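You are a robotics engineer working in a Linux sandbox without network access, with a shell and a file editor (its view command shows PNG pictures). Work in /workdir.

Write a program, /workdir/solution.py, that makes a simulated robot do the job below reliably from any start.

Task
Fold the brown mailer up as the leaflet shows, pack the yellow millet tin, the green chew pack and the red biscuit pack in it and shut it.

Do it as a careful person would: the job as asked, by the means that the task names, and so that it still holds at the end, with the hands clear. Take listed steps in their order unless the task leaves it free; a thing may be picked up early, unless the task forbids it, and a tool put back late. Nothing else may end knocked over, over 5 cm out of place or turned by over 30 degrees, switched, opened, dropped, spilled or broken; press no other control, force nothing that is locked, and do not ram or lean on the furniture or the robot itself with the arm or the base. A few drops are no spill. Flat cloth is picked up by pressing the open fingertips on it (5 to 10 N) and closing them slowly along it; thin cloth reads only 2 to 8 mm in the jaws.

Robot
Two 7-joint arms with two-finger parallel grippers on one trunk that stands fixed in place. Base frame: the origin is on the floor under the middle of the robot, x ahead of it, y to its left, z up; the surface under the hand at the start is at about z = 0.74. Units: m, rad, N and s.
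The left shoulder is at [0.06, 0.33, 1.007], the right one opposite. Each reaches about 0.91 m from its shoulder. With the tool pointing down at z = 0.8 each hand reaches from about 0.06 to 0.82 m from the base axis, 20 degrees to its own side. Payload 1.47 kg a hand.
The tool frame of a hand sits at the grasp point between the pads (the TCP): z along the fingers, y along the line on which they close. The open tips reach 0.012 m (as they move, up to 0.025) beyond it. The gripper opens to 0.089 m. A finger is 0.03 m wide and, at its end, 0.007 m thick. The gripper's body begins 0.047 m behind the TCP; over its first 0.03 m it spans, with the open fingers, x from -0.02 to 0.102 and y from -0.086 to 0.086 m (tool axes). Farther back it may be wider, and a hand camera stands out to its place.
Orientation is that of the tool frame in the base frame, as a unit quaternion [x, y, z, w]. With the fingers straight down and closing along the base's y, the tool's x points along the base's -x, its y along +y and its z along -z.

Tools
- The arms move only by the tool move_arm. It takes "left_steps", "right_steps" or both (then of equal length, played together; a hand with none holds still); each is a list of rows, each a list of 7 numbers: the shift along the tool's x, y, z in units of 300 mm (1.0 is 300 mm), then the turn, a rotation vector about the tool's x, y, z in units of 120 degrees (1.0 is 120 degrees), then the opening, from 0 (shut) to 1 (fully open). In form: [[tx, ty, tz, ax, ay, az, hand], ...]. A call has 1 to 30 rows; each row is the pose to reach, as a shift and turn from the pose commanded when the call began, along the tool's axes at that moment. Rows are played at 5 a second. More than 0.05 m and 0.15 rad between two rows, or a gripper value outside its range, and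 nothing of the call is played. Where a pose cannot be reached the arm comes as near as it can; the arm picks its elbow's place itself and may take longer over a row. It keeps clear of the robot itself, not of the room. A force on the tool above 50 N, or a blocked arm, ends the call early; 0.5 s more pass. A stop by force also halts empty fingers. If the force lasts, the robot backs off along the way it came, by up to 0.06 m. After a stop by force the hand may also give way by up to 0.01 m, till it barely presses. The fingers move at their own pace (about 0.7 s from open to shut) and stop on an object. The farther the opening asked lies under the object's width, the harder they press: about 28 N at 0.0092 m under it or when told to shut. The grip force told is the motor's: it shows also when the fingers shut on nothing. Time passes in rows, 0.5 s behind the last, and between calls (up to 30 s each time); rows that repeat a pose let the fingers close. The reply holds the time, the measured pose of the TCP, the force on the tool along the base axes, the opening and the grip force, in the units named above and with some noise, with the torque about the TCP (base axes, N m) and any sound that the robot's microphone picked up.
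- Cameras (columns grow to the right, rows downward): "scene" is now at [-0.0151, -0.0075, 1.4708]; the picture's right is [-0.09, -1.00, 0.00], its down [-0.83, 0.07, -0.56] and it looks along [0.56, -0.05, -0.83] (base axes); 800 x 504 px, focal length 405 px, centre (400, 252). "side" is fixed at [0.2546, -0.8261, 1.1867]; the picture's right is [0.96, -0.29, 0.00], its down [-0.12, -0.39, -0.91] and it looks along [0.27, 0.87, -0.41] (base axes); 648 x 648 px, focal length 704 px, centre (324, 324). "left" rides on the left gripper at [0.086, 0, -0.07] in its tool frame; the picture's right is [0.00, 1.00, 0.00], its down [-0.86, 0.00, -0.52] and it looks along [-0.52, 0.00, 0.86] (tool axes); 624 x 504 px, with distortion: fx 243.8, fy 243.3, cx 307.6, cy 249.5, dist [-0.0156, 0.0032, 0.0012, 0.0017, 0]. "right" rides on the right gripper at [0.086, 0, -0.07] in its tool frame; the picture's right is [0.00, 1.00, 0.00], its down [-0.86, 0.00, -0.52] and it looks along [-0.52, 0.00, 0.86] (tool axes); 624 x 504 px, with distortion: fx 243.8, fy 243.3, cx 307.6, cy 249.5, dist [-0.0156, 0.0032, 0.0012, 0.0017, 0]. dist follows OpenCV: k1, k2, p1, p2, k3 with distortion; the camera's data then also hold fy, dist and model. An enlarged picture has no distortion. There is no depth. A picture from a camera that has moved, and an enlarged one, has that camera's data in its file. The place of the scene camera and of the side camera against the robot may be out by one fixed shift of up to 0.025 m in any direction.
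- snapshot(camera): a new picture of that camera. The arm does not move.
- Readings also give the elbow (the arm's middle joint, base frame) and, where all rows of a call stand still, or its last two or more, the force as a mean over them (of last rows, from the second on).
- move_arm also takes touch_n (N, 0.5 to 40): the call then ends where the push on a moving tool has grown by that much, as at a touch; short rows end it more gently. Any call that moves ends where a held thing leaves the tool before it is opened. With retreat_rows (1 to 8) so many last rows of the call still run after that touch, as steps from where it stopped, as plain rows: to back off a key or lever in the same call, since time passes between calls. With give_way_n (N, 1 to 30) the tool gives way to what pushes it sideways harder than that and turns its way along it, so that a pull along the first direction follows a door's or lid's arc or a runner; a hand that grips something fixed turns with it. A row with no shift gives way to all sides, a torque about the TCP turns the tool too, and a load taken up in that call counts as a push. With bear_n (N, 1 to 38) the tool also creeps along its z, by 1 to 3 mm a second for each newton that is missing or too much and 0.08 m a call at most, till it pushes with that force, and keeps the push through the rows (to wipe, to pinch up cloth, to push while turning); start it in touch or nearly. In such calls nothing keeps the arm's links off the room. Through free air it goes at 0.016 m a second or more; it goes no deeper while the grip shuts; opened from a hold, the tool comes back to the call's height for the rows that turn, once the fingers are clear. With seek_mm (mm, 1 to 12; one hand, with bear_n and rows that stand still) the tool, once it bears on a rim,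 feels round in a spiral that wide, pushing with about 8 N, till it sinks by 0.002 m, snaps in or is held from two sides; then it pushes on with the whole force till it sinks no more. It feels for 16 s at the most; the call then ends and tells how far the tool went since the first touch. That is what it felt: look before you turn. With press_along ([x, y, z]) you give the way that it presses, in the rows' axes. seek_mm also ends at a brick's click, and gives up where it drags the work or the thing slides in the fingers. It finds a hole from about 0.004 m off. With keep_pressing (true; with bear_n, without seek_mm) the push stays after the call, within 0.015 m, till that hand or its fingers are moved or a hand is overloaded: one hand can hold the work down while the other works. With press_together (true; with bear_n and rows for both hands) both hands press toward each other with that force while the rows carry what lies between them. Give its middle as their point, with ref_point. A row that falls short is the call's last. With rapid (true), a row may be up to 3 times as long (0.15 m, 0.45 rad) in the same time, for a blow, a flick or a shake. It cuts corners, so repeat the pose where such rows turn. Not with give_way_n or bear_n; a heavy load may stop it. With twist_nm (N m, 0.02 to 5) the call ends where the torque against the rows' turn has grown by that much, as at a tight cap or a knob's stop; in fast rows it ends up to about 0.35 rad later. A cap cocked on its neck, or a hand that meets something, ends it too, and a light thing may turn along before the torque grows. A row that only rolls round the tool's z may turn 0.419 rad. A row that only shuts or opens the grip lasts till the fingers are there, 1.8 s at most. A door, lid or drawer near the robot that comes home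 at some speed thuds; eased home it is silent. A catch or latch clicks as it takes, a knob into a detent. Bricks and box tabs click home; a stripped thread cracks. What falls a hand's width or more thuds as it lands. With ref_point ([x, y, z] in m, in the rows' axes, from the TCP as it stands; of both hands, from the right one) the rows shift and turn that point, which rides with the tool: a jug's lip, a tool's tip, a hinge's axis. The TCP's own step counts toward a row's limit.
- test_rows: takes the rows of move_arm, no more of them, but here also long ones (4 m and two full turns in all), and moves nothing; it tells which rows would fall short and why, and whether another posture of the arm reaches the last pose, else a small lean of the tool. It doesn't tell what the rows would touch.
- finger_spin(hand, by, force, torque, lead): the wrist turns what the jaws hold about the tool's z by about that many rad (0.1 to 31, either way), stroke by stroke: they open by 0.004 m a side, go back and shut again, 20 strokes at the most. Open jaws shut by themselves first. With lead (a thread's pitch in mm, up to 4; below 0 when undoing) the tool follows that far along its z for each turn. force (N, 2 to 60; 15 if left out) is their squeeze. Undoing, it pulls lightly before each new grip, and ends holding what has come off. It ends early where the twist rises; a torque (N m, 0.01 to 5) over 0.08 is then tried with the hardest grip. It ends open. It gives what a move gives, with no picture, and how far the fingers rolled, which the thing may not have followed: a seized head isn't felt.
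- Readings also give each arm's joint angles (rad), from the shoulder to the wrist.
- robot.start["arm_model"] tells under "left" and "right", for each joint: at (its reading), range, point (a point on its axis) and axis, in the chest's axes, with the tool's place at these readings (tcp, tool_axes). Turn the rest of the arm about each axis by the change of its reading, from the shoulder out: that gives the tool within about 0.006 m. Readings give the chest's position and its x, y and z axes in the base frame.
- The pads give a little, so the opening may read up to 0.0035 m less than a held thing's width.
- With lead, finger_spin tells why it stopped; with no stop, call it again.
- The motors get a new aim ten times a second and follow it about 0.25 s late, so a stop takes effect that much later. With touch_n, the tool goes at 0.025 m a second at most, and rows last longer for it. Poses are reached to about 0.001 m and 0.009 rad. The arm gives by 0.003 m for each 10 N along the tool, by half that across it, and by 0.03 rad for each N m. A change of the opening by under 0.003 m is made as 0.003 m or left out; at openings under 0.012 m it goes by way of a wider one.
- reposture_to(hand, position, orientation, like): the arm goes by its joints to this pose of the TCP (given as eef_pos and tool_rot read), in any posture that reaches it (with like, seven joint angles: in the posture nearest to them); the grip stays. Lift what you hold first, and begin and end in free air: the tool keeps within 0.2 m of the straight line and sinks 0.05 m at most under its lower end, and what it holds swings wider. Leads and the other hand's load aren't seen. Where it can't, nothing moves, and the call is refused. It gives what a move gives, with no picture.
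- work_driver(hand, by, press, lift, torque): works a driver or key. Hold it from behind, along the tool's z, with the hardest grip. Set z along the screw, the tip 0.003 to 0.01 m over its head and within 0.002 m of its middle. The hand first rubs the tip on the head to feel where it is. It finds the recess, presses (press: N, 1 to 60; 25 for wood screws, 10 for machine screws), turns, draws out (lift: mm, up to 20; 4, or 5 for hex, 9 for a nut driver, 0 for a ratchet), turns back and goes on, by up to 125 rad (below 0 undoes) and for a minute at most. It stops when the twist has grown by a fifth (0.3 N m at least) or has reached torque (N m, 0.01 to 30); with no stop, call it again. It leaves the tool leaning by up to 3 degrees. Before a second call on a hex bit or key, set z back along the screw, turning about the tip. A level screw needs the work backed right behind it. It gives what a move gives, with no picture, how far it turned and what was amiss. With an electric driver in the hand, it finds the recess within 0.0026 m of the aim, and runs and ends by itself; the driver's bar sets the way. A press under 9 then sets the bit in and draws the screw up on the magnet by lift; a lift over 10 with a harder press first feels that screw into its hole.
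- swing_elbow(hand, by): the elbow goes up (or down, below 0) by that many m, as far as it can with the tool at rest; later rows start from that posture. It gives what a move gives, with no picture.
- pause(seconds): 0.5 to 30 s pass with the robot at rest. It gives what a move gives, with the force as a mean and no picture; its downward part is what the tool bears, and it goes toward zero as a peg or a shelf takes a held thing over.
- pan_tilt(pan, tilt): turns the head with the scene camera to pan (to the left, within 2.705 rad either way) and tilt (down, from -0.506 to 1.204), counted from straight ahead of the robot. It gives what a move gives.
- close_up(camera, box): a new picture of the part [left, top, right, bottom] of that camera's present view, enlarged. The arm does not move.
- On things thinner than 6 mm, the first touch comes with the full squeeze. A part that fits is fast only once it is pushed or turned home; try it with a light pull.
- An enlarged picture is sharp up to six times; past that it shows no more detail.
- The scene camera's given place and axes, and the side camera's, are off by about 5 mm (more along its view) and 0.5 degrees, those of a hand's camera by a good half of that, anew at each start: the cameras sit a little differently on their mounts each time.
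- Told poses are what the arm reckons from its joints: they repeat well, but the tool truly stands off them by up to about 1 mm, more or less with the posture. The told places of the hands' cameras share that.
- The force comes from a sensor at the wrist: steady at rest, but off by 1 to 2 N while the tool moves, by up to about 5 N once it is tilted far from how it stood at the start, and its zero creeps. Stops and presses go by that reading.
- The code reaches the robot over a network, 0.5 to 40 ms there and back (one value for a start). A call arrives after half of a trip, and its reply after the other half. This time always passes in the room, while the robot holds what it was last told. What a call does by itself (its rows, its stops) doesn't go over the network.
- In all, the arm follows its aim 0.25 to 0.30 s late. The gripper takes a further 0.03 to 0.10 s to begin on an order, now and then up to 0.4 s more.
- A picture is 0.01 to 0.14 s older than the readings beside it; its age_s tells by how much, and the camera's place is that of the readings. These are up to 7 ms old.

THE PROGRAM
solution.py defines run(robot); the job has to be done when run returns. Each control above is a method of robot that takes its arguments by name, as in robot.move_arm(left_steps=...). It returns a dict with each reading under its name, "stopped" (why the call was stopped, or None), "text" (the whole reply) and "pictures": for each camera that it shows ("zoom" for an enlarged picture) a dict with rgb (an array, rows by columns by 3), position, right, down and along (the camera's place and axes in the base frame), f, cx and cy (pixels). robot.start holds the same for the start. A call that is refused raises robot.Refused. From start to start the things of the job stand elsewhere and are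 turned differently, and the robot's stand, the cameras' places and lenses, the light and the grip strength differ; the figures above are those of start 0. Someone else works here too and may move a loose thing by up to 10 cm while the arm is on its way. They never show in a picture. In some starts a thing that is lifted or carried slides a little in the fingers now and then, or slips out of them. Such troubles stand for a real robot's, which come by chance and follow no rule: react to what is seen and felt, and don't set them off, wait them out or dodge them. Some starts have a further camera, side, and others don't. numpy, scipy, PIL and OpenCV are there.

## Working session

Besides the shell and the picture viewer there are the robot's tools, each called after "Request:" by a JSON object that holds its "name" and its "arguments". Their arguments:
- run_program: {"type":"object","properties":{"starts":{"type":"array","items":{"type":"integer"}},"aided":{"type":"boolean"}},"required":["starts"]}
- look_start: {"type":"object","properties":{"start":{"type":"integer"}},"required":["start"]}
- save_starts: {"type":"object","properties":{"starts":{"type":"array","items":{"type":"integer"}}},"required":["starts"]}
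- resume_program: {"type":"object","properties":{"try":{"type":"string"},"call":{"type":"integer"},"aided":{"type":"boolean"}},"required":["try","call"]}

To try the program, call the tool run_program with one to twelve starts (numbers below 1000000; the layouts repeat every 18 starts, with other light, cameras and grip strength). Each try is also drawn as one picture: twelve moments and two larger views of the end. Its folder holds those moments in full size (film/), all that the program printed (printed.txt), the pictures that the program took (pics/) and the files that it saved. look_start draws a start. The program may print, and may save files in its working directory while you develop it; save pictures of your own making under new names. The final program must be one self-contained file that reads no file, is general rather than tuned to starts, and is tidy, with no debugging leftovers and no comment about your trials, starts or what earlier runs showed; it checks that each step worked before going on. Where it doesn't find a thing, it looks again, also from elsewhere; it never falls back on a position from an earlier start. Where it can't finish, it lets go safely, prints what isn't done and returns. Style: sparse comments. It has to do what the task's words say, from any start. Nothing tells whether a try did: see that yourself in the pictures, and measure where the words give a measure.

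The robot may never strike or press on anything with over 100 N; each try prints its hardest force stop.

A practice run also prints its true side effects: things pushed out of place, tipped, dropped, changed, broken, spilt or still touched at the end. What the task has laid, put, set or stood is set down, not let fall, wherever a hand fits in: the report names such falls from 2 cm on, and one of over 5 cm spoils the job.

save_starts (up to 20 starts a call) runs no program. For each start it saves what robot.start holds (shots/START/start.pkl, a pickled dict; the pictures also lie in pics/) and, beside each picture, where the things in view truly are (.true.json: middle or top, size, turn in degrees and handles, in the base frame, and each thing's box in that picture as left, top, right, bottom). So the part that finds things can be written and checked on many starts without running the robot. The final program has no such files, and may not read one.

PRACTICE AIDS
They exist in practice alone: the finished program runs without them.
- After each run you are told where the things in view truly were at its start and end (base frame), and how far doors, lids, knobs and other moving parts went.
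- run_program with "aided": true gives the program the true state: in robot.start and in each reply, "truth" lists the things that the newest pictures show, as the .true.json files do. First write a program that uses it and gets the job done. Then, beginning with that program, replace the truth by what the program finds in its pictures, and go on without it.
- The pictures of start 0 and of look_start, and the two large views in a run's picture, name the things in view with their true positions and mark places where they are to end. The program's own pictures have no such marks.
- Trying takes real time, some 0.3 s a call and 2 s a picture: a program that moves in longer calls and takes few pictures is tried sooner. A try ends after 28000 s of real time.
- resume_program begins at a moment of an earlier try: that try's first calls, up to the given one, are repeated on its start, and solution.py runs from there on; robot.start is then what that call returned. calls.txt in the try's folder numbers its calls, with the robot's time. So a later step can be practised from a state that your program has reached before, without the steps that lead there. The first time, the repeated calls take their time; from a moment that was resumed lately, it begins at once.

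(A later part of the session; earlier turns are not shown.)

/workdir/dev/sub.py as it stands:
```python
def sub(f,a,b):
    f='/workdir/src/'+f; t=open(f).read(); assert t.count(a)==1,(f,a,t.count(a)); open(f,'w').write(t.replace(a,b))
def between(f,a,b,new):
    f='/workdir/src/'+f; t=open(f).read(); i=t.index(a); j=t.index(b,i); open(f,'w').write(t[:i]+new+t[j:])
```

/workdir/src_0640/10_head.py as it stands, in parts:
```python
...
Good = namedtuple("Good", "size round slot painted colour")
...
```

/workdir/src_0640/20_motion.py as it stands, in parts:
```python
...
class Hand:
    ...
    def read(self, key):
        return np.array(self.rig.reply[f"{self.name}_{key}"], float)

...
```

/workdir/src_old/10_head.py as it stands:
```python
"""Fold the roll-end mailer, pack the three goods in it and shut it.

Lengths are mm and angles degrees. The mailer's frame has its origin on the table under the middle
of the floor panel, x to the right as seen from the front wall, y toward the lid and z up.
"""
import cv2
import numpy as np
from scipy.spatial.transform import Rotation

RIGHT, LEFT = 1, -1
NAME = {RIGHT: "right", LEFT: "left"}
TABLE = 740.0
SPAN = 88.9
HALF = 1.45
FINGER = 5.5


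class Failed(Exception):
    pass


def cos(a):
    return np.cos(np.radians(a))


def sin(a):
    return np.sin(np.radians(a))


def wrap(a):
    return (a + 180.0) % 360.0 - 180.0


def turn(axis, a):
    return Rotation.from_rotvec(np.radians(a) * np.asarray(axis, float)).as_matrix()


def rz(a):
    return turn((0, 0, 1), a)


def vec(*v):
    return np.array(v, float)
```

```bash
cd /workdir; cat src/70_lid.py src/80_goods.py src/90_job.py
```

```text
class Lid(Folds):
    def fold_wing(self, side):
        crease = Crease((87.4, 58.5, 124), (1, 0, 0), (0, -1, 0))
        self.sweep(side, lambda a: crease.push(a, 45, -270, (75, -a / 25)), 32, 182)

    def fold_flap(self, side):
        """Pinch the tuck flap and turn it about its crease; a mere push would fold the lid instead."""
        hand, f = self.end(side)
        crease = Crease((48, 59, 177.1), UP, (0, -1, 0))

        def pinch(a, opening=0.0):
            return vec(*crease.at(a, 32), *bearing(turn((1, 0, 0), a) @ attitude(-360, 42), -360), opening)

        self.reach(side, moved(pinch(0, 50), 45, 0, 50))
        hand.go(f, pinch(0, 50), step=15)
        hand.go(f, pinch(0, 12), pinch(0), settle=3)
        self.note(f"flap w={hand.width():.1f}")  # dev
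        hand.go(f, *(pinch(a) for a in np.linspace(0, 104, 14)), settle=1)
        self.note("104")  # dev
        hand.go(f, *(pinch(a) for a in np.linspace(104, 55, 7)))
        self.release(side)
        self.note("free")  # dev

    def tuck(self, side):
        """Straddle lid and flap, squeeze the flap in until it clears the front wall, and bring the lid down."""
        lid = Crease((10, 57.5, 67.95), UP, (0, -1, 0))

        def straddle(a, flap, r, lean, gap=0.0):
            ridge = lid.at(a, 109.2)
            front = ridge + r * lid.along(a + flap) + HALF * lid.outward(a + flap)
            across = vec(0, cos(lean), -sin(lean))
            opening = (HALF + gap - (front - ridge) @ lid.outward(a)) / (across @ lid.outward(a))
            return pose(front + across * opening / 2, -360, (0, lean), opening)

        def run(*keys):
            way = [np.linspace(a, b, 7)[1:] for a, b in zip(keys, keys[1:])]
            hand.go(f, *(straddle(*k) for k in np.vstack(way)), step=8, settle=1)
            self.note(f"tuck {keys[-1][:2]} w={hand.width():.1f}")  # dev

        keys = [(0, 35, 44, 0, 12), (0, 80, 44, 0, 6), (2, 105, 42, 0, 0), (12, 114, 42, 0, 0), (34, 114, 40, 0, 0),
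                (57, 114, 40, -23, 0), (67, 110, 38, -23, 0)]
        self.reach(side, moved(straddle(*keys[0]), dz=20), 260)
        self.confirm()
        hand, f = self.end(side)
        for pair in zip(keys, keys[1:]):
            run(*pair)
        last = straddle(*keys[-1])
        back = last[:3] + attitude(*last[3:6]) @ vec(0, -last[6] / 2, 0)
        r = (back - lid.point) @ lid.along(67)
        for a in (69, 78, 86, 92):
            hand.go(f, pose(lid.at(a, r, HALF), -360, opening=58, point=(0, -29, 0)), step=5, settle=1)
            self.note(f"down {a}")  # dev
        self.let_go(side)
        self.note("free")  # dev

    def press_lid(self, side):
        hand, f = self.end(side)
        self.reach(side, pose((0, -38, 105), -360), 0)
        hand.go(f, pose((0, -38, 68), -360), step=5, settle=2)
        self.note(f"press z={hand.felt(f)[2]:.1f}")  # dev
        hand.go(f, pose((0, -38, 90), -360), pose((0, -38, 240), -360), step=20)

    def lid_down(self):
        """From the front a half shut lid has the outline of a shut one, so a hand looks at it from the side."""
        hand = self.rig.hands[RIGHT]
        self.reach(RIGHT, pose((230, 0, 280), -360, (15, 0), SPAN), 230)
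        match = Match(self.hand_view(hand), {**self.state, "lid": 90.0, "flap": 90.0})
        seen = match.fit(("lid", "flap"), self.edge)
        self.saw(match, seen, ("lid", "flap"))  # dev
        self.state["lid"] = seen["lid"]
        self.park(RIGHT)
        return seen["lid"] > 82 and seen["flap"] > 75


class Packing(Lid):
    def take(self, name):
        """Pick up one of the goods by its long sides, or, if it lies far off, with the hand leaning back."""
        for _ in range(6):
            x, y, yaw = self.goods[name]
            side = RIGHT if y < 0 else LEFT
            hand, home = self.home(side)
            if self.rig.hands[-side].aim[2] < TABLE + 200:
                self.park(-side)
            spot = home.local(vec(x, y, TABLE + 5))
            arm = spot[:2] - SHOULDER
            length, width = GOODS[name].size
            back = np.degrees(np.arctan2(-arm[1], -arm[0]))
            cam = back if GOODS[name].round else home.heading(yaw - home.yaw)
            far = np.linalg.norm(arm) > 680
            if far and abs(cos(cam - back)) < 0.7:
                cam, width = cam + 90, length
            cam = -150 - (-150 - cam) % 180
            lean = 25 * np.sign(cos(cam - back)) * vec(cos(cam), sin(cam)) if far else (0, 0)
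            grasp = pose(spot + 4 * far * UP, cam, lean, min(width + 36, SPAN))
            self.reach(side, moved(grasp, dz=65), 90, home)
            aim, again = hand.aim, self.find(name, hand)
            if hand.aim is not aim or np.hypot(again[0] - x, again[1] - y) > 15 or abs(sin(again[2] - yaw)) > 0.2:
                continue
            grasp[:2] = home.local(vec(*again[:2], 0))[:2]
            if hand.go(home, moved(grasp, dz=22), step=20) and hand.go(home, grasp, step=5, touch_n=6):
                for size in (width, THICK):
                    hand.go(home, moved(grasp, opening=size + 6), moved(grasp, opening=size - 4), settle=4)
                    self.note(f"took {name} w={hand.width():.1f} grip={hand.read('finger_force')}")  # dev
                    if hand.grips():
                        break
                if hand.grips() and hand.width() < size + 4:
                    hand.load = name
                    hand.go(home, moved(hand.at(home), dz=26), step=10, settle=1)
                    self.check_load(hand)
                    return hand, home
            hand.go(home, moved(hand.at(home), opening=grasp[6]), moved(grasp, dz=65), step=15)
        raise Failed(f"could not take the {name}")

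    @staticmethod
    def check_load(hand):
        if not hand.grips():
            raise Failed(f"the {hand.load} slipped out of the fingers")

    def put(self, hand, f, goal, play):
        """Lower what the hand holds until it stands, and open the fingers by some play."""
        if hand.go(f, moved(goal, dz=5), step=5, touch_n=4):
            hand.go(f, moved(goal, dz=-6), step=2, touch_n=3)
        self.check_load(hand)
        self.note(f"put dz={hand.felt(f)[2] - goal[2]:.1f} w={hand.width():.1f}")  # dev
        if hand.felt(f)[2] > goal[2] + 38:
            return False
        hand.load = None
        free = moved(hand.felt(f), opening=min(hand.width() + play, SPAN))
        hand.go(f, free, settle=3)
        hand.go(f, moved(free, *-25 * attitude(*free[3:6])[:, 2]), moved(free, dz=90), step=15)
        return True

    def in_the_way(self, x, y):
        """Whether a thing there would be met by the blank or the fingers, or lies at the end of the arm's reach."""
        start, goal = self.frame.world(MIDDLE)[:2], vec(self.edge + 150, 0)
        t = np.clip((vec(x, y) - start) @ (goal - start) / max(np.sum((goal - start) ** 2), 1), 0, 1)
        swept = np.linalg.norm(vec(x, y) - start - t * (goal - start)) < 305
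        return swept or abs(y) < 325 or np.hypot(x - 60, abs(y) - 330) > 680

    def set_aside(self, hand, home):
        """Lay what the hand has just taken on the nearest free spot out of the way."""
        name = hand.load
        x, y, yaw = self.goods[name]
        others = [place[:2] for other, place in self.goods.items() if other != name]
        spots = [(u, np.sign(y) * v) for u in np.arange(max(self.edge + 60, 400), min(self.edge + 400, 680), 20)
                 for v in np.arange(340, 520, 20)]
        spots = [s for s in spots if not self.in_the_way(s[0], s[1] - 12 * np.sign(y))
                 and all(np.hypot(s[0] - u, s[1] - v) > 115 for u, v in others) and self.bare(*s)]
        if not spots:
            raise Failed(f"no room for the {name}")
        spot = min(spots, key=lambda s: np.hypot(s[0] - x, s[1] - y))
        goal = hand.at(home)
        goal[:2] = home.local(vec(*spot, 0))[:2]
        hand.go(home, goal, step=25)
        self.put(hand, home, moved(goal, dz=-26), 24)
        self.goods[name] = (*spot, yaw)

    def nudge(self, side, x, y, dx, dy, lean):
        """Slide one of the goods under the shut fingertips."""
        hand, f = self.end(side)
        spot = against((x, y, THICK), UP, -100, (lean, -5 - 0.45 * np.clip(y + dy, 0, 50)))
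        self.reach(side, moved(spot, dz=75), 100)
        if not hand.go(f, moved(spot, dz=-6), step=4, touch_n=3) and hand.felt(f)[2] < 62:
            hand.bear(f, 4 * UP, 3)
            self.note(f"nudge {x:.0f} {y:.0f} by {dx:.0f} {dy:.0f} z={hand.felt(f)[2]:.1f}")  # dev
            hand.go(f, moved(hand.at(f), dx, dy), step=4, settle=1, touch_n=15)
            self.note("nudged")  # dev
        hand.go(f, moved(hand.at(f), dz=70))

    def fetch(self, name):
        """Take one of the goods with the hand upright, having brought it to where the hand has room for that."""
        for _ in range(5):
            x, y, _ = self.frame.local(vec(*self.find(name)[:2], 0))
            if abs(x) < 215 and abs(y) < 170:
                side = RIGHT if x > 0 else LEFT
                self.nudge(side, abs(x), y, 255 - abs(x), 0, 20)
                self.park(side)
                continue
            hand, home = self.take(name)
            if np.hypot(*hand.aim[4:6]) < 5:
                return hand, home
            self.set_aside(hand, home)
        raise Failed(f"could not get at the {name}")

    def pack(self, name):
        """The outer two go in with the hand tilted, as its knuckles would else stand on the side wall."""
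        hand, home = self.fetch(name)
        opening, x = hand.aim[6], hand.side * GOODS[name].slot
        tilt = -18 * np.sign(x) * (abs(x) > 20)
        hand.go(home, pose((275, -10, 32), np.clip(hand.at(home)[3], -300, -150), opening=opening), step=25)
        self.check_load(hand)
        f = self.frame.of(hand.side)
        hand.go(f, pose((250, -20, 32), -120, opening=opening), pose((190, -20, 88), -105, opening=opening), step=25)
        self.inject(hand, f)  # dev
        for _ in range(3):
            hand.go(f, pose((x, -12, 88), -90, opening=opening), step=25, settle=1)
            self.check_load(hand)
            self.look(still=True)
            y = -self.held_off(hand, f)
            f = self.frame.of(hand.side)
            height = 2 * HALF + 5 * cos(tilt) + hand.width() / 2 * abs(sin(tilt))
            goal = pose((x, y, height), -90, (tilt, -3 - 0.45 * max(y, 0)), opening)
            hand.go(f, moved(goal, dz=76), step=15, settle=1)
            if self.put(hand, f, goal, 8):
                self.goods[name] = (*f.world((x, 0, 0))[:2], f.yaw)
                return self.park(hand.side, -120)
            hand.go(f, moved(goal, dz=76), step=15)
        raise Failed(f"the {name} does not go into the box")

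    def packed(self, name):
        x, y, _ = self.frame.local(vec(*self.find(name)[:2], 0))
        return abs(x) < 92 and abs(y) < 58

    def crowding(self, room):
        """The places of the goods that are nearer than this to a side wall or the front wall, and their ways out."""
        for name, (x, y, yaw) in self.packing.items():
            half = vec(*GOODS[name].size) / 2
            wide, deep = half if GOODS[name].round else np.abs(rz(yaw)[:2, :2]) @ half
            side, front = 90.2 - abs(x) - wide, 54.8 + y - deep
            if min(side, front) < room:
                yield x, y, -np.sign(x) * max(0, 14 - side), max(0, 14 - front)

    def clear_walls(self):
        """The wings and the flap come down along the walls, so nothing may lie close to them."""
        for _ in range(6):
            self.reach(RIGHT, pose((0, 0, 190), -90, (0, -3)), 190)
            self.packing = self.contents(self.rig.hands[RIGHT])
            way = next(self.crowding(8), None)
            if way is None:
                break
            x, y, dx, dy = way
            self.nudge(RIGHT, x, np.clip(y, -28, 10), dx, dy, -18 * np.clip(x / 60, -1, 1))
        self.park(RIGHT, -270)

    def put_back(self, hand):
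        """Set what a hand still holds down where it came from."""
        name, home = hand.load, self.home(hand.side)[1]
        p = hand.at(home)
        goal = pose(home.local(vec(*self.goods[name][:2], TABLE + 5)), np.clip(p[3], -300, -150), opening=p[6])
        if np.linalg.norm((p - goal)[:2]) > 30:
            height = 88 if p[0] < 190 else p[2]
            hand.go(home, moved(p, dz=height - p[2]), moved(goal, dz=height - 5), moved(goal, dz=26), step=20)
        else:
            goal = moved(p, dz=5 - p[2])
        self.put(hand, home, goal, 24)


Step = namedtuple("Step", "name act hinges done")


class Job(Packing):
    def clear_table(self):
        for _ in range(6):
            strays = [name for name in GOODS if self.in_the_way(*self.find(name)[:2])]
            if not strays:
                return
            self.set_aside(*self.take(max(strays, key=lambda name: abs(self.goods[name][1]))))

    def line_up(self):
        """Bring the blank square to the table's edge, with its front wall overhanging."""
        for _ in range(16):
            spin, middle = wrap(-90 - self.frame.yaw), self.frame.world(MIDDLE)[:2]
            depth = min(self.edge + 147, 520) if abs(spin) < 46 else self.edge + 190
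            shift = vec(depth, -np.interp(self.edge, (300, 400), (0, 40))) - middle
            self.note(f"line {shift} {spin:.1f}")  # dev
            if abs(spin) < 3 and abs(shift[0]) < 5 and abs(shift[1]) < 15:
                return
            if middle[0] > self.edge + 215 and abs(spin) > 30:
                spin = 0
            self.drag(1.15 * shift, np.clip(1.4 * spin, -55, 55))
            self.look()
        raise Failed("the blank does not follow the fingers")

    def raise_front(self):
        self.line_up()
        self.berth = self.frame
        self.park(RIGHT, -270)
        self.hold(LEFT, 0, 8, 20, (25, 10))
        self.confirm()
        self.lift_front(RIGHT)
        self.park(RIGHT, -379)
        self.let_go(LEFT)

    def raise_back(self):
        self.hold(LEFT, 0, 0, 18, (20, -25), height=0)
        self.confirm()
        self.lift_back(RIGHT)
        self.park(RIGHT)
        self.let_go(LEFT)

    def crease_walls(self):
        self.hold(LEFT, 185, 3, 22, opening=72)
        for wall, crease, cam in (("back", self.crease_back, -360), ("front", self.crease_front, -270)):
            self.confirm("back", "front")
            if self.state[wall] < 68:
                crease(RIGHT)
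                self.park(RIGHT, cam)
        self.let_go(LEFT)
        self.park(LEFT, -180)

    def fold_ears(self, side):
        self.berth = Frame(min(500, self.edge + 240), 0)
        self.bring(-side, -180)
        self.confirm("back", pinned=1)
        for ear, sense in (("back ear", 1), ("front ear", -1)):
            if self.state[ear, side] < 76:
                self.fold_ear(side, sense)
        self.park(side, -180 if side == RIGHT else -360)
        if side == LEFT:
            self.rig.hands[RIGHT].go(self.frame, self.on_front(62, -180), step=8, settle=1)
        self.release(-side)
        self.park(-side, -270 if side == RIGHT else -90)

    def ears_in(self, side):
        return self.curled(side) or min(self.state["back ear", side], self.state["front ear", side]) > 72

    def roll_side(self, side):
        first = side == LEFT and not self.curled(side)
        if first:
            self.erect(side)
        self.pinch_end(-side)
        if first:
            self.let_go(side)
        self.park(side, -270)
        self.confirm("back", "front", pinned=0)
        self.roll(side)
        self.seat(side)
        self.park(side, -90 if side == LEFT else -270)
        self.release(-side)
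        if self.locked(side) and self.locked(-side):
            self.fixed.update(front=89.5, back=89.5)
            self.tamp(-side)
        self.park(-side, -270)

    def locked(self, side):
        return ("inner", side) in self.fixed

    def fold_wings(self, side):
        self.grip_front(-side, -360)
        self.confirm(pinned=1)
        if self.state["wing", side] < 78:
            self.fold_wing(side)
        if side == LEFT and self.state["flap"] < 30:
            self.fold_flap(side)
        self.park(side, -360 if side == RIGHT else -270)
        self.release(-side)
        self.park(-side, -270 if side == RIGHT else -360)

    def shut(self):
        if self.state["lid"] < 22:
            self.tuck(RIGHT)
        elif self.state["lid"] < 65:
            raise Failed("the flap has missed the box")
        self.press_lid(RIGHT)
        self.park(RIGHT)
        self.state.update(lid=90.0, flap=90.0)

    def steps(self):
        def fold(name, act, least, *watched):
            return Step(name, act, (*watched, *least), lambda: all(self.state[k] > a for k, a in least.items()))

        yield Step("making room", self.clear_table, (), lambda: not any(self.in_the_way(*g[:2]) for g in self.goods.values()))
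        yield fold("raising the front wall", self.raise_front, {"front": 25})
        yield fold("raising the back wall", self.raise_back, {"back": 25})
        yield fold("creasing the long walls", self.crease_walls, {"back": 55, "front": 55})
        for s in (RIGHT, LEFT):
            hinges = "back", "front", ("back ear", s), ("front ear", s)
            yield Step(f"folding the {NAME[s]} ears", partial(self.fold_ears, s), hinges, partial(self.ears_in, s))
        for s in (LEFT, RIGHT):
            hinges = "back", "front", ("outer", s), ("top", s), ("inner", s)
            yield Step(f"rolling the {NAME[s]} wall", partial(self.roll_side, s), hinges, partial(self.locked, s))
        for name in GOODS:
            yield Step(f"packing the {name}", partial(self.pack, name), (), partial(self.packed, name))
        yield Step("moving the goods off the walls", self.clear_walls, (), lambda: not any(self.crowding(5)))
        yield fold("folding the right wing", partial(self.fold_wings, RIGHT), {("wing", RIGHT): 75})
        yield fold("folding the left wing and the flap", partial(self.fold_wings, LEFT), {"flap": 25, ("wing", LEFT): 75})
        yield Step("shutting the lid", self.shut, ("lid", "flap"), self.lid_down)

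    def back_off(self):
        """Let go of everything, the working hand first, and draw both hands away."""
        for side in 2 * [self.rig.busy, -self.rig.busy]:
            hand = self.rig.hands[side]
            with suppress(Failed, self.rig.robot.Refused):
                if hand.load and hand.grips():
                    self.put_back(hand)
                self.fallen.add(hand.load)
                hand.load = None
                if hand.aim[2] < TABLE + 200:
                    pinching = hand.grips() and hand.width() > 1.5
                    self.release(side, min(hand.width() + 20, SPAN) if pinching else hand.aim[6])
                self.park(side)

    def attempt(self, step, before):
        """Do a step and look whether it worked."""
        try:
            self.recentre()
            step.act()
            self.look(*step.hinges)
        except (Failed, self.rig.robot.Refused) as trouble:
            print(f"{step.name}: {trouble}")
            self.failed()  # dev
            self.back_off()
            self.look(*dict.fromkeys(step.hinges + before.hinges))
        return step.done()

    def work(self):
        steps, at, tries = list(self.steps()), 0, Counter()
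        try:
            self.survey()
            at = self.first  # dev
            while at < len(steps):
                step, before = steps[at], steps[max(at - 1, 0)]
                tries[at] += 1
                if tries[at] > 5:
                    raise Failed(f"{step.name} does not work")
                self.begin(step)  # dev
                if self.attempt(step, before):
                    at += 1
                elif at > 1 and not before.done():
                    at -= 1
        except Exception as trouble:
            self.back_off()
            import traceback; print(traceback.format_exc())  # dev
            print(f"Stopped, as {trouble}. Not done: {', '.join(step.name for step in steps[at:])}.")
        else:
            print("The mailer is folded, packed and shut.")


def run(robot):
    Job(Rig(robot)).work()
```

```bash
cd /workdir; grep -n -B14 -A12 "out of reach" runs/080_start314/log.txt | cut -c1-260 | head -80; cat runs/080_start314/printed.txt
```

```text
55-#141 carry 85 rad=0.0 tan=1.6 d[-3.3 -1.6]/-0.8 back=79 Rwing=7 lid=9 Fr[-0.1  1.6 -0.1] Fl[-1.7 -2.7 17.3]
56-#142 carry 105 rad=1.0 tan=1.2 d[-3.3 -1.6]/-0.8 back=102 Fr[0.6 0.9 1.3] Fl[-1.7 -2.6 17.4]
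57-#147 look v18 0.94 at 454,-23,-89 err[ 4. -2.]/0.4  | back=45
58-#147 CHECK d[-4.  2.]/-0.4 front=46 back=44 Rwing=1 lid=1
59-#BEGIN 3 147 creasing the long walls {'first': 3, 'edge': 352.0, 'mend': ([[0.9999996192282494, 0.000872664515235348, 0.0], [-0.000872664515235348, 0.9999996192282494, 0.0], [0.0, 0.0, 1.0]], [2.987771484651944, -7.45782267139063, -12.86775146552975]), 'sta
60-#152 look v19 0.93 at 455,-22,-89 err[ 3.6 -0.9]/0.0  | back=42 front=48
61-#154 122 d[-3.5  1. ]/0.4 Rwing=7 lid=6 Fl[ 0.4 -0.9 21.5]
62-#158 over d[-3.6 -0.2]/-0.2 LbE=-12 back=143 RbE=-12 Rwing=1 lid=1 Fr[ 1.7  3.5 12.6] Fl[ 0.2 -1.4 22.1]
63-#160 free d[-3.6 -0. ]/-0.1 LbE=-1 back=70 RbE=-1 Rwing=-1 Fl[-0.1 -1.5 21.9]
64-#163 look v20 0.99 at 456,-22,-90 err[3.1 0.9]/-0.5  | back=69 front=45
65-#165 122 d[-2.7  2. ]/0.9 front=134 Fr[ 0.4 -3.6  1. ] Fl[ 0.6 -1.1 21.6]
66-#168 over d[-3.3  5.6]/1.7 LfE=-16 front=145 RfE=-16 Fr[ 2.4 -8.8 12.1] Fl[ 0.8 -0.4 21.4]
67-#169 free d[-3.3  5.6]/1.7 LfE=-4 front=80 RfE=-4 Fl[ 0.8 -0.4 21.2]
68-  >>#172 stopped in row 6 (left hand): the held thing left the tool; the commanded pose is now the measured one
69:  >>#176 left hand out of reach, approached as far as the arm can: row 18 (row 18: joint 6, 7 at its end (1 is at the shoulder); short by 0.001 m and 0.122 rad)
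70:creasing the long walls: out of reach
71-#176 CHECK failed d[-3.2  5.4]/1.7 LfE=-4 front=80 RfE=-4 back=70 !q7l-3.1
72-#183 look v21 0.98 at 462,-22,-88 err[3.3 1. ]/-0.4  | back=69 front=81
73-#183 CHECK d[-3.3 -1. ]/0.4 LfE=-4 front=80 RfE=-4 back=70
74-#BEGIN 4 183 folding the right ears {'first': 4, 'edge': 352.0, 'mend': ([[0.9999996192282494, 0.000872664515235348, 0.0], [-0.000872664515235348, 0.9999996192282494, 0.0], [0.0, 0.0, 1.0]], [2.987771484651944, -7.45782267139063, -12.86775146552975]), 'stat
75-#188 pinch w=2.8 d[-3.2  0.6]/-0.1 front=90 Fl[0.4 0.1 0.9]
76-#190 look v22 0.98 at 501,2,-90 err[2.5 0.6]/-0.0  | back=66
77-#192 at d[-2.2  0.4]/0.2 
78-#193 90 d[-2.   0.4]/0.2 back=81 RbE=86 Fl[-0.9 -0.1  0. ]
79-#194 top d[-2.2  0.6]/0.2 back=62 RbE=158 !r:cam-Rwing2
80-#195 free d[-2.   0.4]/-0.2 back=64 RbE=82 Rwing=1
81-#197 at d[-2.   0.4]/-0.2 back=65
82-#198 90 d[-2.   0.2]/0.0 RfE=86 Fr[1.1 0.4 0. ] Fl[-0.9 -0.2 -0.1]
0@20 1@58 2@108 3@147 creasing the long walls: out of reach
4@183 5@207 6@230 7@267 8@304 9@325 10@353 #367 held off 7.4 err 1.8
11@375 12@380 13@398 14@423 The mailer is folded, packed and shut.
END 446  [array([61.3,  0.6, 11. ]), array([-56.7,   0.4,  11. ]), array([ 3.4, -2. , 11. ])]
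```

```bash
cd /workdir; for k in 312 318; do echo == $k; tail -32 runs/080_start$k/log.txt | cut -c1-260; done; cat dev/harness.py | head -120
```

```text
== 312
#383 90 d[ 1.3 -0.9]/0.3 tilt1 Lwing=87 Fr[ 0.7 -1.2  3. ] Fl[-1.4  0.8 -0.8]
#384 top d[1.5 0.4]/-0.3 lid=-4 Lwing=172 Fr[0.2 2.2 2. ] Fl[-0.7 -1.6  0.3]
#385 free d[ 0.9 -1. ]/0.5 lid=-1 Lwing=90 Fr[-0.6 -0.3  3.1]
#390 flap w=3.2 d[ 1.2 -0.5]/-0.0 flap=1 Fr[-0.2 -0.3  2. ]
#391 104 d[2.1 3.4]/-0.9 tilt1 lid=9 flap=98 Fr[-0.4  5.1  0.3] Fl[-0.2 -5.9  3.1] !r:link-flap2,body-flap0 !l:link-flap4,link-Lwing0
#394 free d[ 0.7 -0.4]/0.3 lid=-0 flap=51
#401 look v51 0.96 at 506,-0,-89 err[-1.8  1.7]/0.9  | flap=51 Lwing=93
#401 CHECK d[ 1.7 -1.7]/-0.9 LfE=90 front=90 Louter=90 Ltop=90 Linner=90 LbE=90 Rinner=89 RfE=90 back=89 Rtop=90 Router=90 RbE=90 Rwing=90 Lwing=90 flap=51
#BEGIN 14 401 shutting the lid {'first': 14, 'edge': 300.0, 'mend': ([[0.9999356502602299, -0.011344396795371912, 0.0], [0.01134439679537191, 0.9999356502602301, 0.0], [0.0, 0.0, 1.0]], [9.474252751745041, 0.9932710799561675, -10.49981736646589]), 'state': {'f
#403 look v52 0.96 at 506,-1,-89 err[-1.1  1.4]/0.8  | 
#404 tuck (0, 80) w=50.0 d[ 1.2 -1.5]/-0.7 lid=3 flap=75 Fr[ 0.3 -0.4  1.8]
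#405 tuck (2, 105) w=42.4 d[ 1.2 -1.5]/-0.7 flap=102 Fr[-0.  -1.6  3. ]
#406 tuck (12, 114) w=42.4 d[ 1.2 -1.5]/-0.7 back=91 lid=12 flap=112 Fr[-1.3 -1.2  3.7]
#407 tuck (34, 114) w=48.1 d[ 1.2 -1.5]/-0.7 lid=26 flap=115 Fr[-0.4 -0.5  5.2] Fl[0.8 0.1 0.7]
#408 tuck (57, 114) w=48.1 d[ 1.7 -1.2]/-0.3 lid=52 flap=116 Fr[ 0.2 -1.7  4.2]
#409 tuck (67, 110) w=51.7 d[1.5 4.9]/0.3 lid=64 flap=105 Fr[ 0.2 -1.8  4.4]
#410 down 69 d[1.7 3.7]/0.2 front=89 lid=66 Fr[0.1 0.3 1.8]
#411 down 78 d[1.7 3.7]/0.2 lid=76 flap=101 Fr[ 0.3 -0.5  3.1] Fl[0.8 0.3 0.5]
#412 down 86 d[1.7 3.7]/0.2 lid=84 flap=95 Fr[ 0.1 -0.2  2.4]
#413 down 92 d[1.7 3.7]/0.2 lid=90 flap=90 Fr[ 0.1 -0.7  2.6]
#414 free d[1.7 3.7]/0.2 
#416 press z=68.2 d[1.6 3.6]/-0.0 
#420 look v53 0.99 at 509,-1,-89 err[-1.1 -0.1]/0.5  | lid=93 flap=87
#422 look v54 0.97 at 506,2,-89 err[-4.6 -3.5]/0.5  | lid=93 flap=75
#424 CHECK d[1.1 0.1]/-0.5 LfE=90 front=89 Louter=90 Ltop=90 Linner=90 LbE=90 Rinner=89 RfE=90 back=91 Rtop=90 Router=90 RbE=90 Rwing=90 lid=90 Lwing=90 flap=90
#BEGIN 14 424 shutting the lid {'first': 14, 'edge': 300.0, 'mend': ([[0.9999356502602299, -0.011344396795371912, 0.0], [0.01134439679537191, 0.9999356502602301, 0.0], [0.0, 0.0, 1.0]], [9.474252751745041, 0.9932710799561675, -10.49981736646589]), 'state': {'f
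#426 press z=68.0 d[1.1 0.1]/-0.8  Fl[ 0.3 -0.1  1.2]
#430 look v55 0.99 at 510,-1,-89 err[-1.3  0.7]/0.5  | lid=93 flap=90
#432 look v56 0.95 at 505,0,-89 err[-2.6 -3.8]/0.5  | lid=93 flap=78
The mailer is folded, packed and shut.
#434 CHECK end d[ 1.3 -0.7]/-0.5 LfE=90 front=89 Louter=90 Ltop=90 Linner=90 LbE=90 Rinner=89 RfE=90 back=91 Rtop=90 Router=90 RbE=90 Rwing=90 lid=90 Lwing=90 flap=90 Fl[ 0.2 -0.1  1. ]
END 434  [array([61.6, -6.3, 11. ]), array([-57.4,  -3.5,  11. ]), array([ 3.6, -3.4, 11. ])]
== 318
#412 90 d[ 2.4 -0.1]/0.2 tilt1 Lwing=85 Fr[ 1.1 -0.9  3.1] Fl[-1.2  1.2  0.2]
#413 top d[3.8 1.4]/-0.7 Lwing=172 lid=-4 Fr[2.4 1.3 2.3] Fl[-0.9 -0.9  0.1]
#414 free d[ 2.5 -0.2]/-0.2 Lwing=90 lid=-1 Fr[ 0.4 -0.4  2.6]
#419 flap w=3.2 d[ 2.4 -0. ]/0.2 flap=1 Fr[0.1 0.1 1.7] Fl[ 0.7 -0.5  2.9]
#420 104 d[3.5 2.8]/-0.9 lid=9 flap=98 Fr[0.1 4.  1.4] Fl[-1.6 -6.3  6.1] !r:link-flap2,body-flap0 !l:link-flap4,link-Lwing0
#423 free d[ 2.4 -0. ]/0.2 lid=0 flap=51 Fr[1.  0.  1.1]
#430 look v58 0.96 at 508,1,-90 err[-2.4  1.1]/0.6  | flap=51 Lwing=93
#430 CHECK d[ 2.4 -1.1]/-0.6 Rinner=89 Rtop=91 LfE=90 Louter=90 Ltop=90 Router=90 front=90 Linner=90 RfE=90 LbE=90 RbE=90 back=89 Lwing=90 Rwing=90 flap=51
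#BEGIN 14 430 shutting the lid {'first': 14, 'edge': 348.0, 'mend': ([[0.9999904807207343, -0.004363309284746571, 0.0], [0.004363309284746569, 0.9999904807207344, 0.0], [0.0, 0.0, 1.0]], [-18.24354802082786, -3.3484150360571636, -2.4038223786863]), 'state': {'
#432 look v59 0.95 at 508,1,-90 err[-2.4  1.1]/0.5  | 
#433 tuck (0, 80) w=49.9 d[ 2.2 -1.1]/-0.6 lid=3 flap=75 Fr[ 0.1 -0.4  2.2]
#434 tuck (2, 105) w=42.2 d[ 2.2 -1.1]/-0.6 flap=102 Fr[ 0.6 -0.8  3.7]
#435 tuck (12, 114) w=42.2 d[ 2.2 -1.1]/-0.6 back=91 lid=12 flap=113 Fr[ 0.6 -0.6  4.5]
#436 tuck (34, 114) w=48.3 d[ 2.2 -1.1]/-0.6 lid=26 flap=114 Fr[-0.4  0.   5.6]
#437 tuck (57, 114) w=48.0 d[ 2.4 -0.9]/-0.5 lid=52 flap=116 Fr[-0.2 -0.5  3.4]
#438 tuck (67, 110) w=51.5 d[2.  4.8]/0.1 lid=64 flap=105 Fr[-0.5 -1.2  5. ]
#439 down 69 d[2.2 3.1]/0.0 front=89 lid=66 Fr[ 1.2 -0.   3.7]
#440 down 78 d[2.2 3.1]/0.0 lid=75 flap=101 Fr[0.5 0.4 3.1]
#441 down 86 d[2.2 3.1]/0.0 lid=83 flap=96 Fr[ 0.4 -0.2  3.1]
#442 down 92 d[2.2 3.1]/0.0 lid=89 flap=91 Fr[ 0.4 -0.4  3.5]
#443 free d[2.2 3.1]/0.0 
#445 press z=68.4 d[2.2 3.2]/0.1 
#449 look v60 0.98 at 511,0,-89 err[-1.9 -0.2]/0.8  | lid=93 flap=87
#451 look v61 0.93 at 507,2,-89 err[-4.  -4.7]/0.6  | lid=93 flap=75
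#453 CHECK d[1.9 0.2]/-0.8 Rinner=89 Rtop=91 LfE=90 Louter=90 Ltop=90 Router=90 front=89 Linner=90 RfE=90 LbE=90 RbE=90 back=91 Lwing=90 lid=89 Rwing=90 flap=90 Fr[-0.8  1.1  0.2]
#BEGIN 14 453 shutting the lid {'first': 14, 'edge': 348.0, 'mend': ([[0.9999904807207343, -0.004363309284746571, 0.0], [0.004363309284746569, 0.9999904807207344, 0.0], [0.0, 0.0, 1.0]], [-18.24354802082786, -3.3484150360571636, -2.4038223786863]), 'state': {'
#455 press z=68.3 d[1.9 0.2]/-0.7  Fr[-0.9  0.1  1.2]
#459 look v62 0.98 at 511,0,-89 err[-1.9 -0.2]/0.8  | lid=93 flap=93
#461 look v63 0.94 at 507,0,-89 err[-2.  -4.2]/0.8  | lid=90 flap=81
The mailer is folded, packed and shut.
#463 CHECK end d[1.9 0.2]/-0.8 Rinner=89 Rtop=91 LfE=90 Louter=90 Ltop=90 Router=90 front=89 Linner=90 RfE=90 LbE=90 RbE=90 back=91 Lwing=90 lid=89 Rwing=90 flap=90 Fr[-0.8  0.9 -0.1]
END 463  [array([58.3, -4. , 11. ]), array([-52.7,  -4.4,  11. ]), array([ 1.3, -2.7, 11. ])]

import pickle, time as _time
np.set_printoptions(precision=1, suppress=True, linewidth=220)
_TN={'front wall':'front','back wall':'back','lid':'lid','tuck flap':'flap'}
for _s,_n in NAME.items():
    for _a,_b in (('front ear','front ear'),('back ear','back ear'),('lid wing','wing'),('outer wall','outer'),('wall top','top'),('inner wall','inner')):
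        _TN[f'{_n} {_a}']=(_b,_s)
def short(k): return k if isinstance(k,str) else NAME[k[1]][0].upper()+k[0].replace(' ear','E').replace('front','f').replace('back','b')
class Spy:
    """wraps the robot: keeps the truth, logs odd replies"""
    def __init__(s,robot):
        s._r=robot; s.start=robot.start; s.Refused=robot.Refused; s.th={}; s.ang={}; s.fresh=set(); s.calls=0; s.note(robot.start); s.pics=[]; s.cams={}
    def note(s,r):
        if 'truth' in r:
            s.fresh=set(); s.seen={t['name'] for t in r['truth']}
            for t in r['truth']:
                s.th[t['name']]=t
                if 'now' in t: k=_TN[t['name'][13:]]; s.ang[k]=t['now']; s.fresh.add(k)
    def __getattr__(s,name):
        f=getattr(s._r,name)
        def call(*a,**k):
            r=f(*a,**k); s.calls+=1; s.note(r); s.last=r if 'left_eef_pos' in r else s.last
            if name in('move_arm','pause','reposture_to','swing_elbow'):
                ex=[l for l in r['text'].split('\n') if not l.startswith(('stops so','time','left_','right_','left joints','right joints','chest','head','truth'))]
                if ex: print(f'  >>#{s.calls}',' | '.join(ex)[:260])
            for n,p in r.get('pictures',{}).items():
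                if n in('scene','side'): s.cams[n]=p
            return r
        return call
    def frame(s):
        m=s.th['brown mailer']; A=[[0,0]]; B=[m['centre'][:2]]
        for n,t in s.th.items():
            k=_TN.get(n[13:])
            if k in s.fresh and (k in('front','back') or k[0]=='outer'): A.append(PANELS[k][1]); B.append(t['pivot'][:2])
        A=np.array(A,float); B=np.array(B)*1000; a=A-A.mean(0); b=B-B.mean(0)
        yaw=m['yaw']
        if len(A)>2:
            y2=np.degrees(np.arctan2((a[:,0]*b[:,1]-a[:,1]*b[:,0]).sum(),(a*b).sum())); yaw+=np.clip(wrap(y2-yaw),-0.45,0.45)
        return Frame(*(B.mean(0)-rz(yaw)[:2,:2]@A.mean(0)),yaw)
class Dev:
    def __init__(s,job): s.j=job; s.spy=job.rig.robot
    def say(s,tag='',near=True):
        j=s.j; f=j.frame; spy=s.spy; t=spy.frame(); m=spy.th['brown mailer']
        out=f"#{spy.calls} {tag} d{f.local(t.origin)[:2]}/{wrap(t.yaw-f.yaw):.1f}"+(f" tilt{m['tilt']}" if m.get('tilt') else '')
        old=getattr(s,'old',{}); ch={k:v for k,v in spy.ang.items() if abs(v-old.get(k,0))>1.0 or tag.startswith('CHECK') and abs(v)>1.5}; s.old={**old,**ch}
        out+=' '+' '.join(f"{short(k)}={v:.0f}" for k,v in ch.items())
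        for h in j.rig.hands.values():
            F=h.force(f)
            if np.abs(F).max()>0.8: out+=f" F{h.name[0]}{F}"
        if near:
            ps={h.name:h.measured() for h in j.rig.hands.values()}; qs={h.name:h.read('joint angles') for h in j.rig.hands.values()}
            hh=hand_hand(ps['left'],ps['right']); aa,low=arm_arm(qs,ps)
            if hh[0]<25: out+=f" !hh{hh[0]:.0f}{hh[1]}"
            if aa<25: out+=f" !aa{aa:.0f}"
            if low<25: out+=f" !low{low:.0f}"
            for n,p in ps.items():
                if abs(qs[n][6])>2.9: out+=f" !q7{n[0]}{qs[n][6]:.1f}"
                c={k:v for k,v in hand_card(p,t,spy.ang).items() if v<4 and k[0]!='tip'}
                if c: out+=f" !{n[0]}:"+','.join(f"{k[0]}-{short(k[1])}{v:.0f}" for k,v in c.items())
                z=min((v[:,2].min()-740,k) for k,v in cloud(p).items() if k!='tip')
                if z[0]<15: out+=f" !{n[0]}z{z[0]:.0f}{z[1]}"
        print(out)
    def q(s):
        print('   ',' '.join(h.name[0]+str(np.round(h.read('joint angles'),2).tolist()) for h in s.j.rig.hands.values()))
    def shot(s,tag='',cam='side',at=(0,30,70),half=260):
        spy=s.spy; c=spy.cams.get(cam) or spy.start['pictures'].get(cam)
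        if c is None: c=spy.snapshot(camera=cam)['pictures'][cam]
        v=s.j.frame.world(at)/1000-np.array(c['position']); z=v@c['along']
        u=c['cx']+c['f']*(v@c['right'])/z; w=c['cy']+c['f']*(v@c['down'])/z; d=c['f']*half/1000/z
        H,W=c['rgb'].shape[:2]; e=d*H/W
        r=spy.close_up(camera=cam,box=[int(max(0,u-d)),int(max(0,w-e)),int(min(W,u+d)),int(min(H,w+e))])
        im=r['pictures']['zoom']['rgb']; im=cv2.resize(im,(int(im.shape[1]*420/im.shape[0]),420),interpolation=cv2.INTER_AREA)
        im=((im/255.)**0.8*255).astype('u1'); cv2.putText(im,f'{spy.calls} {tag}',(4,16),0,0.55,(255,255,0),2); spy.pics.append(im)
        rows=[[]]
        for p in spy.pics[-12:]:
            if sum(q.shape[1] for q in rows[-1])+p.shape[1]>1760: rows.append([])
            rows[-1].append(p)
        W=max(sum(q.shape[1] for q in r) for r in rows)
        cv2.imwrite('shots.png',np.vstack([np.pad(np.hstack(r),((0,0),(0,W-sum(q.shape[1] for q in r)),(0,0))) for r in rows])[...,::-1])

EDGES={0:300,1:350,2:400,3:350,4:350,5:400,6:300,7:350,8:350,9:300,10:300,11:250,12:350,13:300,14:300,15:250,16:400,17:300}
TINS=[(600,274),(528,185),(591,289),(595,308),(658,289),(484,370),(728,50),(573,291),(472,360),(528,264),(678,356),(463,267),(645,334),(666,159),(503,408),(531,177),(634,356),(515,312)]
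def start(robot,cls=None):
    spy=Spy(robot); j=(cls or globals().get('Job') or globals().get('Lid') or Folds)(Rig(spy)); j.frame=Frame(450,0)
    if 'brown mailer' not in spy.th: spy.snapshot(camera='scene')
    j.frame=spy.frame(); j.dev=Dev(j); j.note=j.dev.say
    def look(): j.frame=spy.frame(); j.angle=dict(spy.ang)
    j.look=look; look()
    tin=spy.th.get('yellow millet tin')
    j.layout=int(np.argmin(np.hypot(*(np.array(TINS)-1000*np.array(tin['centre'][:2])).T))) if tin else -1
    j.edge=EDGES.get(j.layout,300)-2; print('layout',j.layout)
    return j,spy
```

```bash
cd /workdir; ls; ls dev | head -80; find . -iname "*leaf*" | head; ls runs/080_start312 runs/080_start312/pics | head -40
```

```text
__pycache__
dev
geo.py
good_v1.py
mk.sh
out.sh
pics
runs
shots
solution.py
src
src_0520
src_0640
src_old
start0
summ.py
c1.py
c2.py
clr.py
d1.py
d2.py
disc.py
e1.py
e10.py
e11.py
e2.py
e3.py
e4.py
e5.py
e6.py
e7.py
e8.py
e9.py
edges.py
fm.py
h2.py
harness.py
i1.py
i2.py
i3.py
i4.py
i5.py
i6.py
i7.py
i8.py
ik.py
ik2.py
lib0.py
model.py
mont.py
mv.py
off.py
ov.py
p1.py
pv.py
pv2.py
pv3.py
r.py
rect.py
res.py
sil.py
slide.py
sub.py
t1.py
t2.py
t3.py
tops.py
runs/080_start312:
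calls.txt
film
film.png
log.txt
pics
printed.txt
solution.py
v000.jpg
v001.jpg
v002.jpg
v003.jpg
v004.jpg
v005.jpg
v006.jpg
v007.jpg
v008.jpg
v009.jpg
v010.jpg
v011.jpg
v012.jpg
v013.jpg
v014.jpg
v015.jpg
v016.jpg
v017.jpg
v018.jpg
v019.jpg
v020.jpg
v021.jpg
v022.jpg
v023.jpg
v024.jpg
v025.jpg
v026.jpg
v027.jpg
v028.jpg
v029.jpg
v030.jpg
v031.jpg
```

View /workdir/start0/pics/000_scene.png

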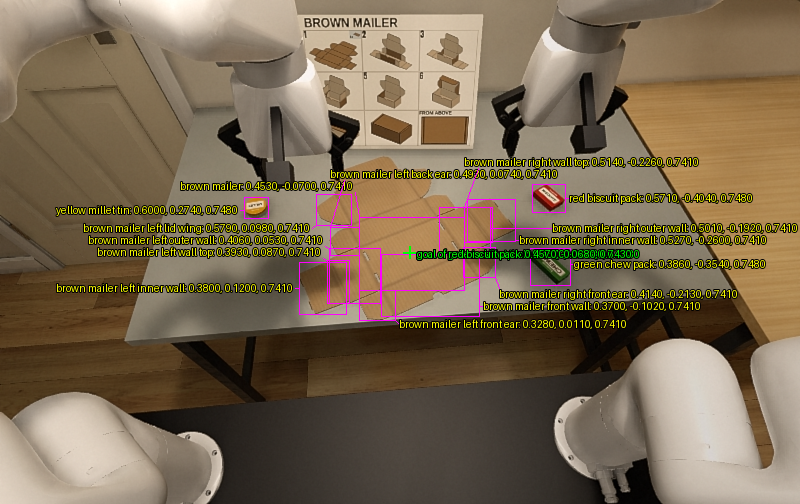

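```bash
cd /workdir; ls runs | head -8; ls runs/001*/pics runs/002*/pics 2>/dev/null | head -40; ls pics | head -30
```

```text
002_start0
003_start0
004_start4
005_start4
006_start4
007_start4
008_start16
009_start16
runs/002_start0/pics:
000_left.json
000_left.png
000_right.json
000_right.png
000_scene.json
000_scene.png
000_side.json
000_side.png
001_zoom.json
001_zoom.png
002_zoom.json
002_zoom.png
003_zoom.json
003_zoom.png
004_zoom.json
004_zoom.png
005_zoom.json
005_zoom.png
006_zoom.json
006_zoom.png
007_zoom.json
007_zoom.png
008_zoom.json
008_zoom.png
009_zoom.json
009_zoom.png
010_zoom.json
010_zoom.png
a.png
m.png
m2.png
rect.png
scenes.png
sheet0.png
sheet1.png
sil.png
tops.png
```

View /workdir/runs/002_start0/pics/001_zoom.png

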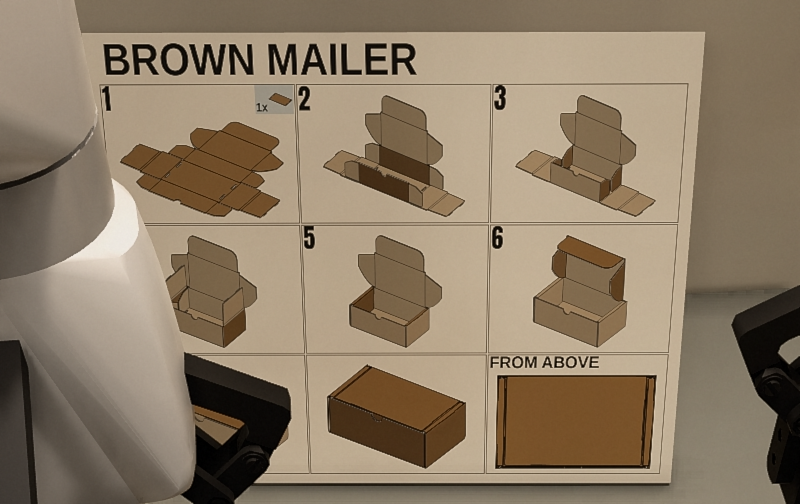

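```bash
cd /workdir; python3 - <<'E'
exec(open('/workdir/dev/sub.py').read())
between('10_head.py' if False else 'src/10_head.py','GOODS = {','class Failed','''GOODS = {
    "yellow millet tin": Good((51, 51), True, -50, (12, 17), lambda rg, gb: (rg > 0.05) & (gb > 0.3 + 1.7 * rg)),
    "green chew pack": Good((75, 34), False, 59, (0, 17), lambda rg, gb: (rg < -0.12) & (gb > 0.15)),
    "red biscuit pack": Good((60, 42), False, 9, (0, 17), lambda rg, gb: rg > 0.3 + 0.8 * abs(gb)),
}


''') if False else None
E
cat dev/sub.py; cat dev/h2.py | head -90
```

```text
def sub(f,a,b):
    f='/workdir/src/'+f; t=open(f).read(); assert t.count(a)==1,(f,a,t.count(a)); open(f,'w').write(t.replace(a,b))
def between(f,a,b,new):
    f='/workdir/src/'+f; t=open(f).read(); i=t.index(a); j=t.index(b,i); open(f,'w').write(t[:i]+new+t[j:])

import builtins, json
_log=open('log.txt','w'); RESUME=None
def print(*a,show=False):
    builtins.print(*a,file=_log,flush=True)
    s=str(a[0]) if a else ''
    if show or not s.startswith(('#','  >>','   ')): builtins.print(*a)
class DevJob(Job):
    first=0; shown=0; n=0; stage='survey'; t0=0
    def note(s,tag=''):
        if s.aided: s.dev.say(tag)
        else: print(f"#{s.spy.calls} {tag} "+' '.join(f"F{h.name[0]}{h.force(s.frame)}" for h in s.rig.hands.values()))
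    def keep(s,view,tag,**k):
        cv2.imwrite(f'v{s.n:03d}.jpg',view.rgb[...,::-1],[cv2.IMWRITE_JPEG_QUALITY,96])
        s.data.append(dict(tag=tag,pic=dict(position=view.place/1000,right=view.axes[0],down=view.axes[1],along=view.axes[2],f=view.f,cx=view.centre[0]+.5,cy=view.centre[1]+.5),
            hidden=cv2.imencode('.png',view.hidden)[1],edge=s.edge,call=s.spy.calls,th=dict(s.spy.th),ang=dict(s.spy.ang),**k)); s.n+=1
        pickle.dump(s.data,open('views.pkl','wb'))
    def saw(s,m,st,hinges):
        out=f"look v{s.n} {m.agreement(st):.2f} at {st['x']:.0f},{st['y']:.0f},{st['yaw']:.0f}"; bad=m.agreement(st)<0.85; T=None
        if s.aided:
            t=s.spy.frame(); e=t.local(Match.frame(st).origin)[:2]; dy=wrap(st['yaw']-t.yaw); T=(*t.origin[:2],t.yaw)
            A=[(k,a) for k,a in s.spy.ang.items() if k in s.spy.fresh and abs(st[k]-a)>(6 if k in hinges else 12)]
            out+=f" err{e}/{dy:.1f} "+' '.join(f"{short(k)}={st[k]:.0f}/{a:.0f}" for k,a in A); bad|=bool(A) or np.abs(e).max()>5 or abs(dy)>2.5
        print(f"#{s.spy.calls} {out} | "+' '.join(f"{short(k)}={st[k]:.0f}" for k in hinges),show=bad and s.shown<4); s.shown+=bad
        s.keep(m.view,s.stage,before=dict(m.before),state=dict(st),hinges=hinges,frame=T)
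    def found(s,name,f,view):
        out=f"#{s.spy.calls} find v{s.n} {name} {None if f is None else vec(*f)}"; bad=False
        if s.aided and f is not None:
            t=s.spy.th[name]; e=vec(*f[:2])-1000*np.array(t['centre'][:2]); out+=f" err{e}"; bad=np.abs(e).max()>20
        print(out,show=bad); s.keep(view,'find '+name,found=f)
    def inside(s,spots,view):
        out=f"#{s.spy.calls} inside v{s.n}"; bad=len(spots)<3
        for n,p in spots.items():
            out+=f" {n[:3]}{vec(*p)}"
            if s.aided: e=vec(*p[:2])-s.spy.frame().local(1000*np.array(s.spy.th[n]['centre']))[:2]; out+=f"e{e}"; bad|=np.abs(e).max()>4
        print(out,show=bad); s.keep(view,'inside',found=spots)
    def held(s,hand,f,off):
        e=off-(f.local(1000*np.array(s.spy.th[hand.load]['centre']))[1]-hand.felt(f)[1]) if s.aided else 0
        print(f"#{s.spy.calls} held off {off:.1f} err {e:.1f}",show=abs(e)>6 or abs(off)>6)
    def inject(s,*a): pass
    def failed(s):
        s.note('CHECK failed'); s.dev.shot('fail '+s.stage[:14],'scene')
        if 'side' in s.spy.start.get('pictures',{}): s.dev.shot('fail','side')
    def begin(s,step):
        s.note('CHECK'); s.stage=step.name; i=[t.name for t in s.steps()].index(step.name)
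        builtins.print(f"{i}@{s.spy.calls}",end=' ')
        print('#BEGIN',i,s.spy.calls,step.name,repr(dict(first=i,edge=float(s.edge),mend=(s.mend[0].tolist(),s.mend[1].tolist()),state={k:round(float(v),2) for k,v in s.state.items()},fixed=s.fixed,berth=s.berth and (*s.berth.origin[:2].round(1).tolist(),round(float(s.berth.yaw),1)),goods={k:[round(float(a),1) for a in g] for k,g in s.goods.items()})))
    def survey(s):
        if not RESUME: return super().survey()
        for k,v in RESUME.items(): setattr(s,k,v)
        s.berth=s.berth and Frame(*s.berth)
        s.mend=tuple(np.array(a) for a in s.mend); s.set_backdrop(s.snapshot('scene')); s.edge=RESUME['edge']
        m=Match(s.backdrop,s.state); blank=cv2.dilate(m.shape(m.outlines(s.state)),np.ones((9,9)))
        s.clutter=cv2.dilate(np.float32(s.backdrop.card>blank),np.ones((5,5)))
def make(robot,cls=None):
    spy=Spy(robot); spy.last=robot.start; j=(cls or DevJob)(Rig(spy)); j.spy=spy; j.aided='truth' in robot.start; j.dev=Dev(j); j.data=[]
    if j.aided and 'brown mailer' not in spy.th: spy.snapshot(camera='scene')
    return j
def run(robot):
    j=make(robot); j.work(); j.note('CHECK end')
    if j.aided:
        f=j.spy.frame(); print('END',j.spy.calls,' '.join(f"{short(k)}={v:.0f}" for k,v in j.spy.ang.items() if abs(v-90)>3),[f.local(1000*np.array(j.spy.th[n]['centre'])) for n in GOODS])
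```

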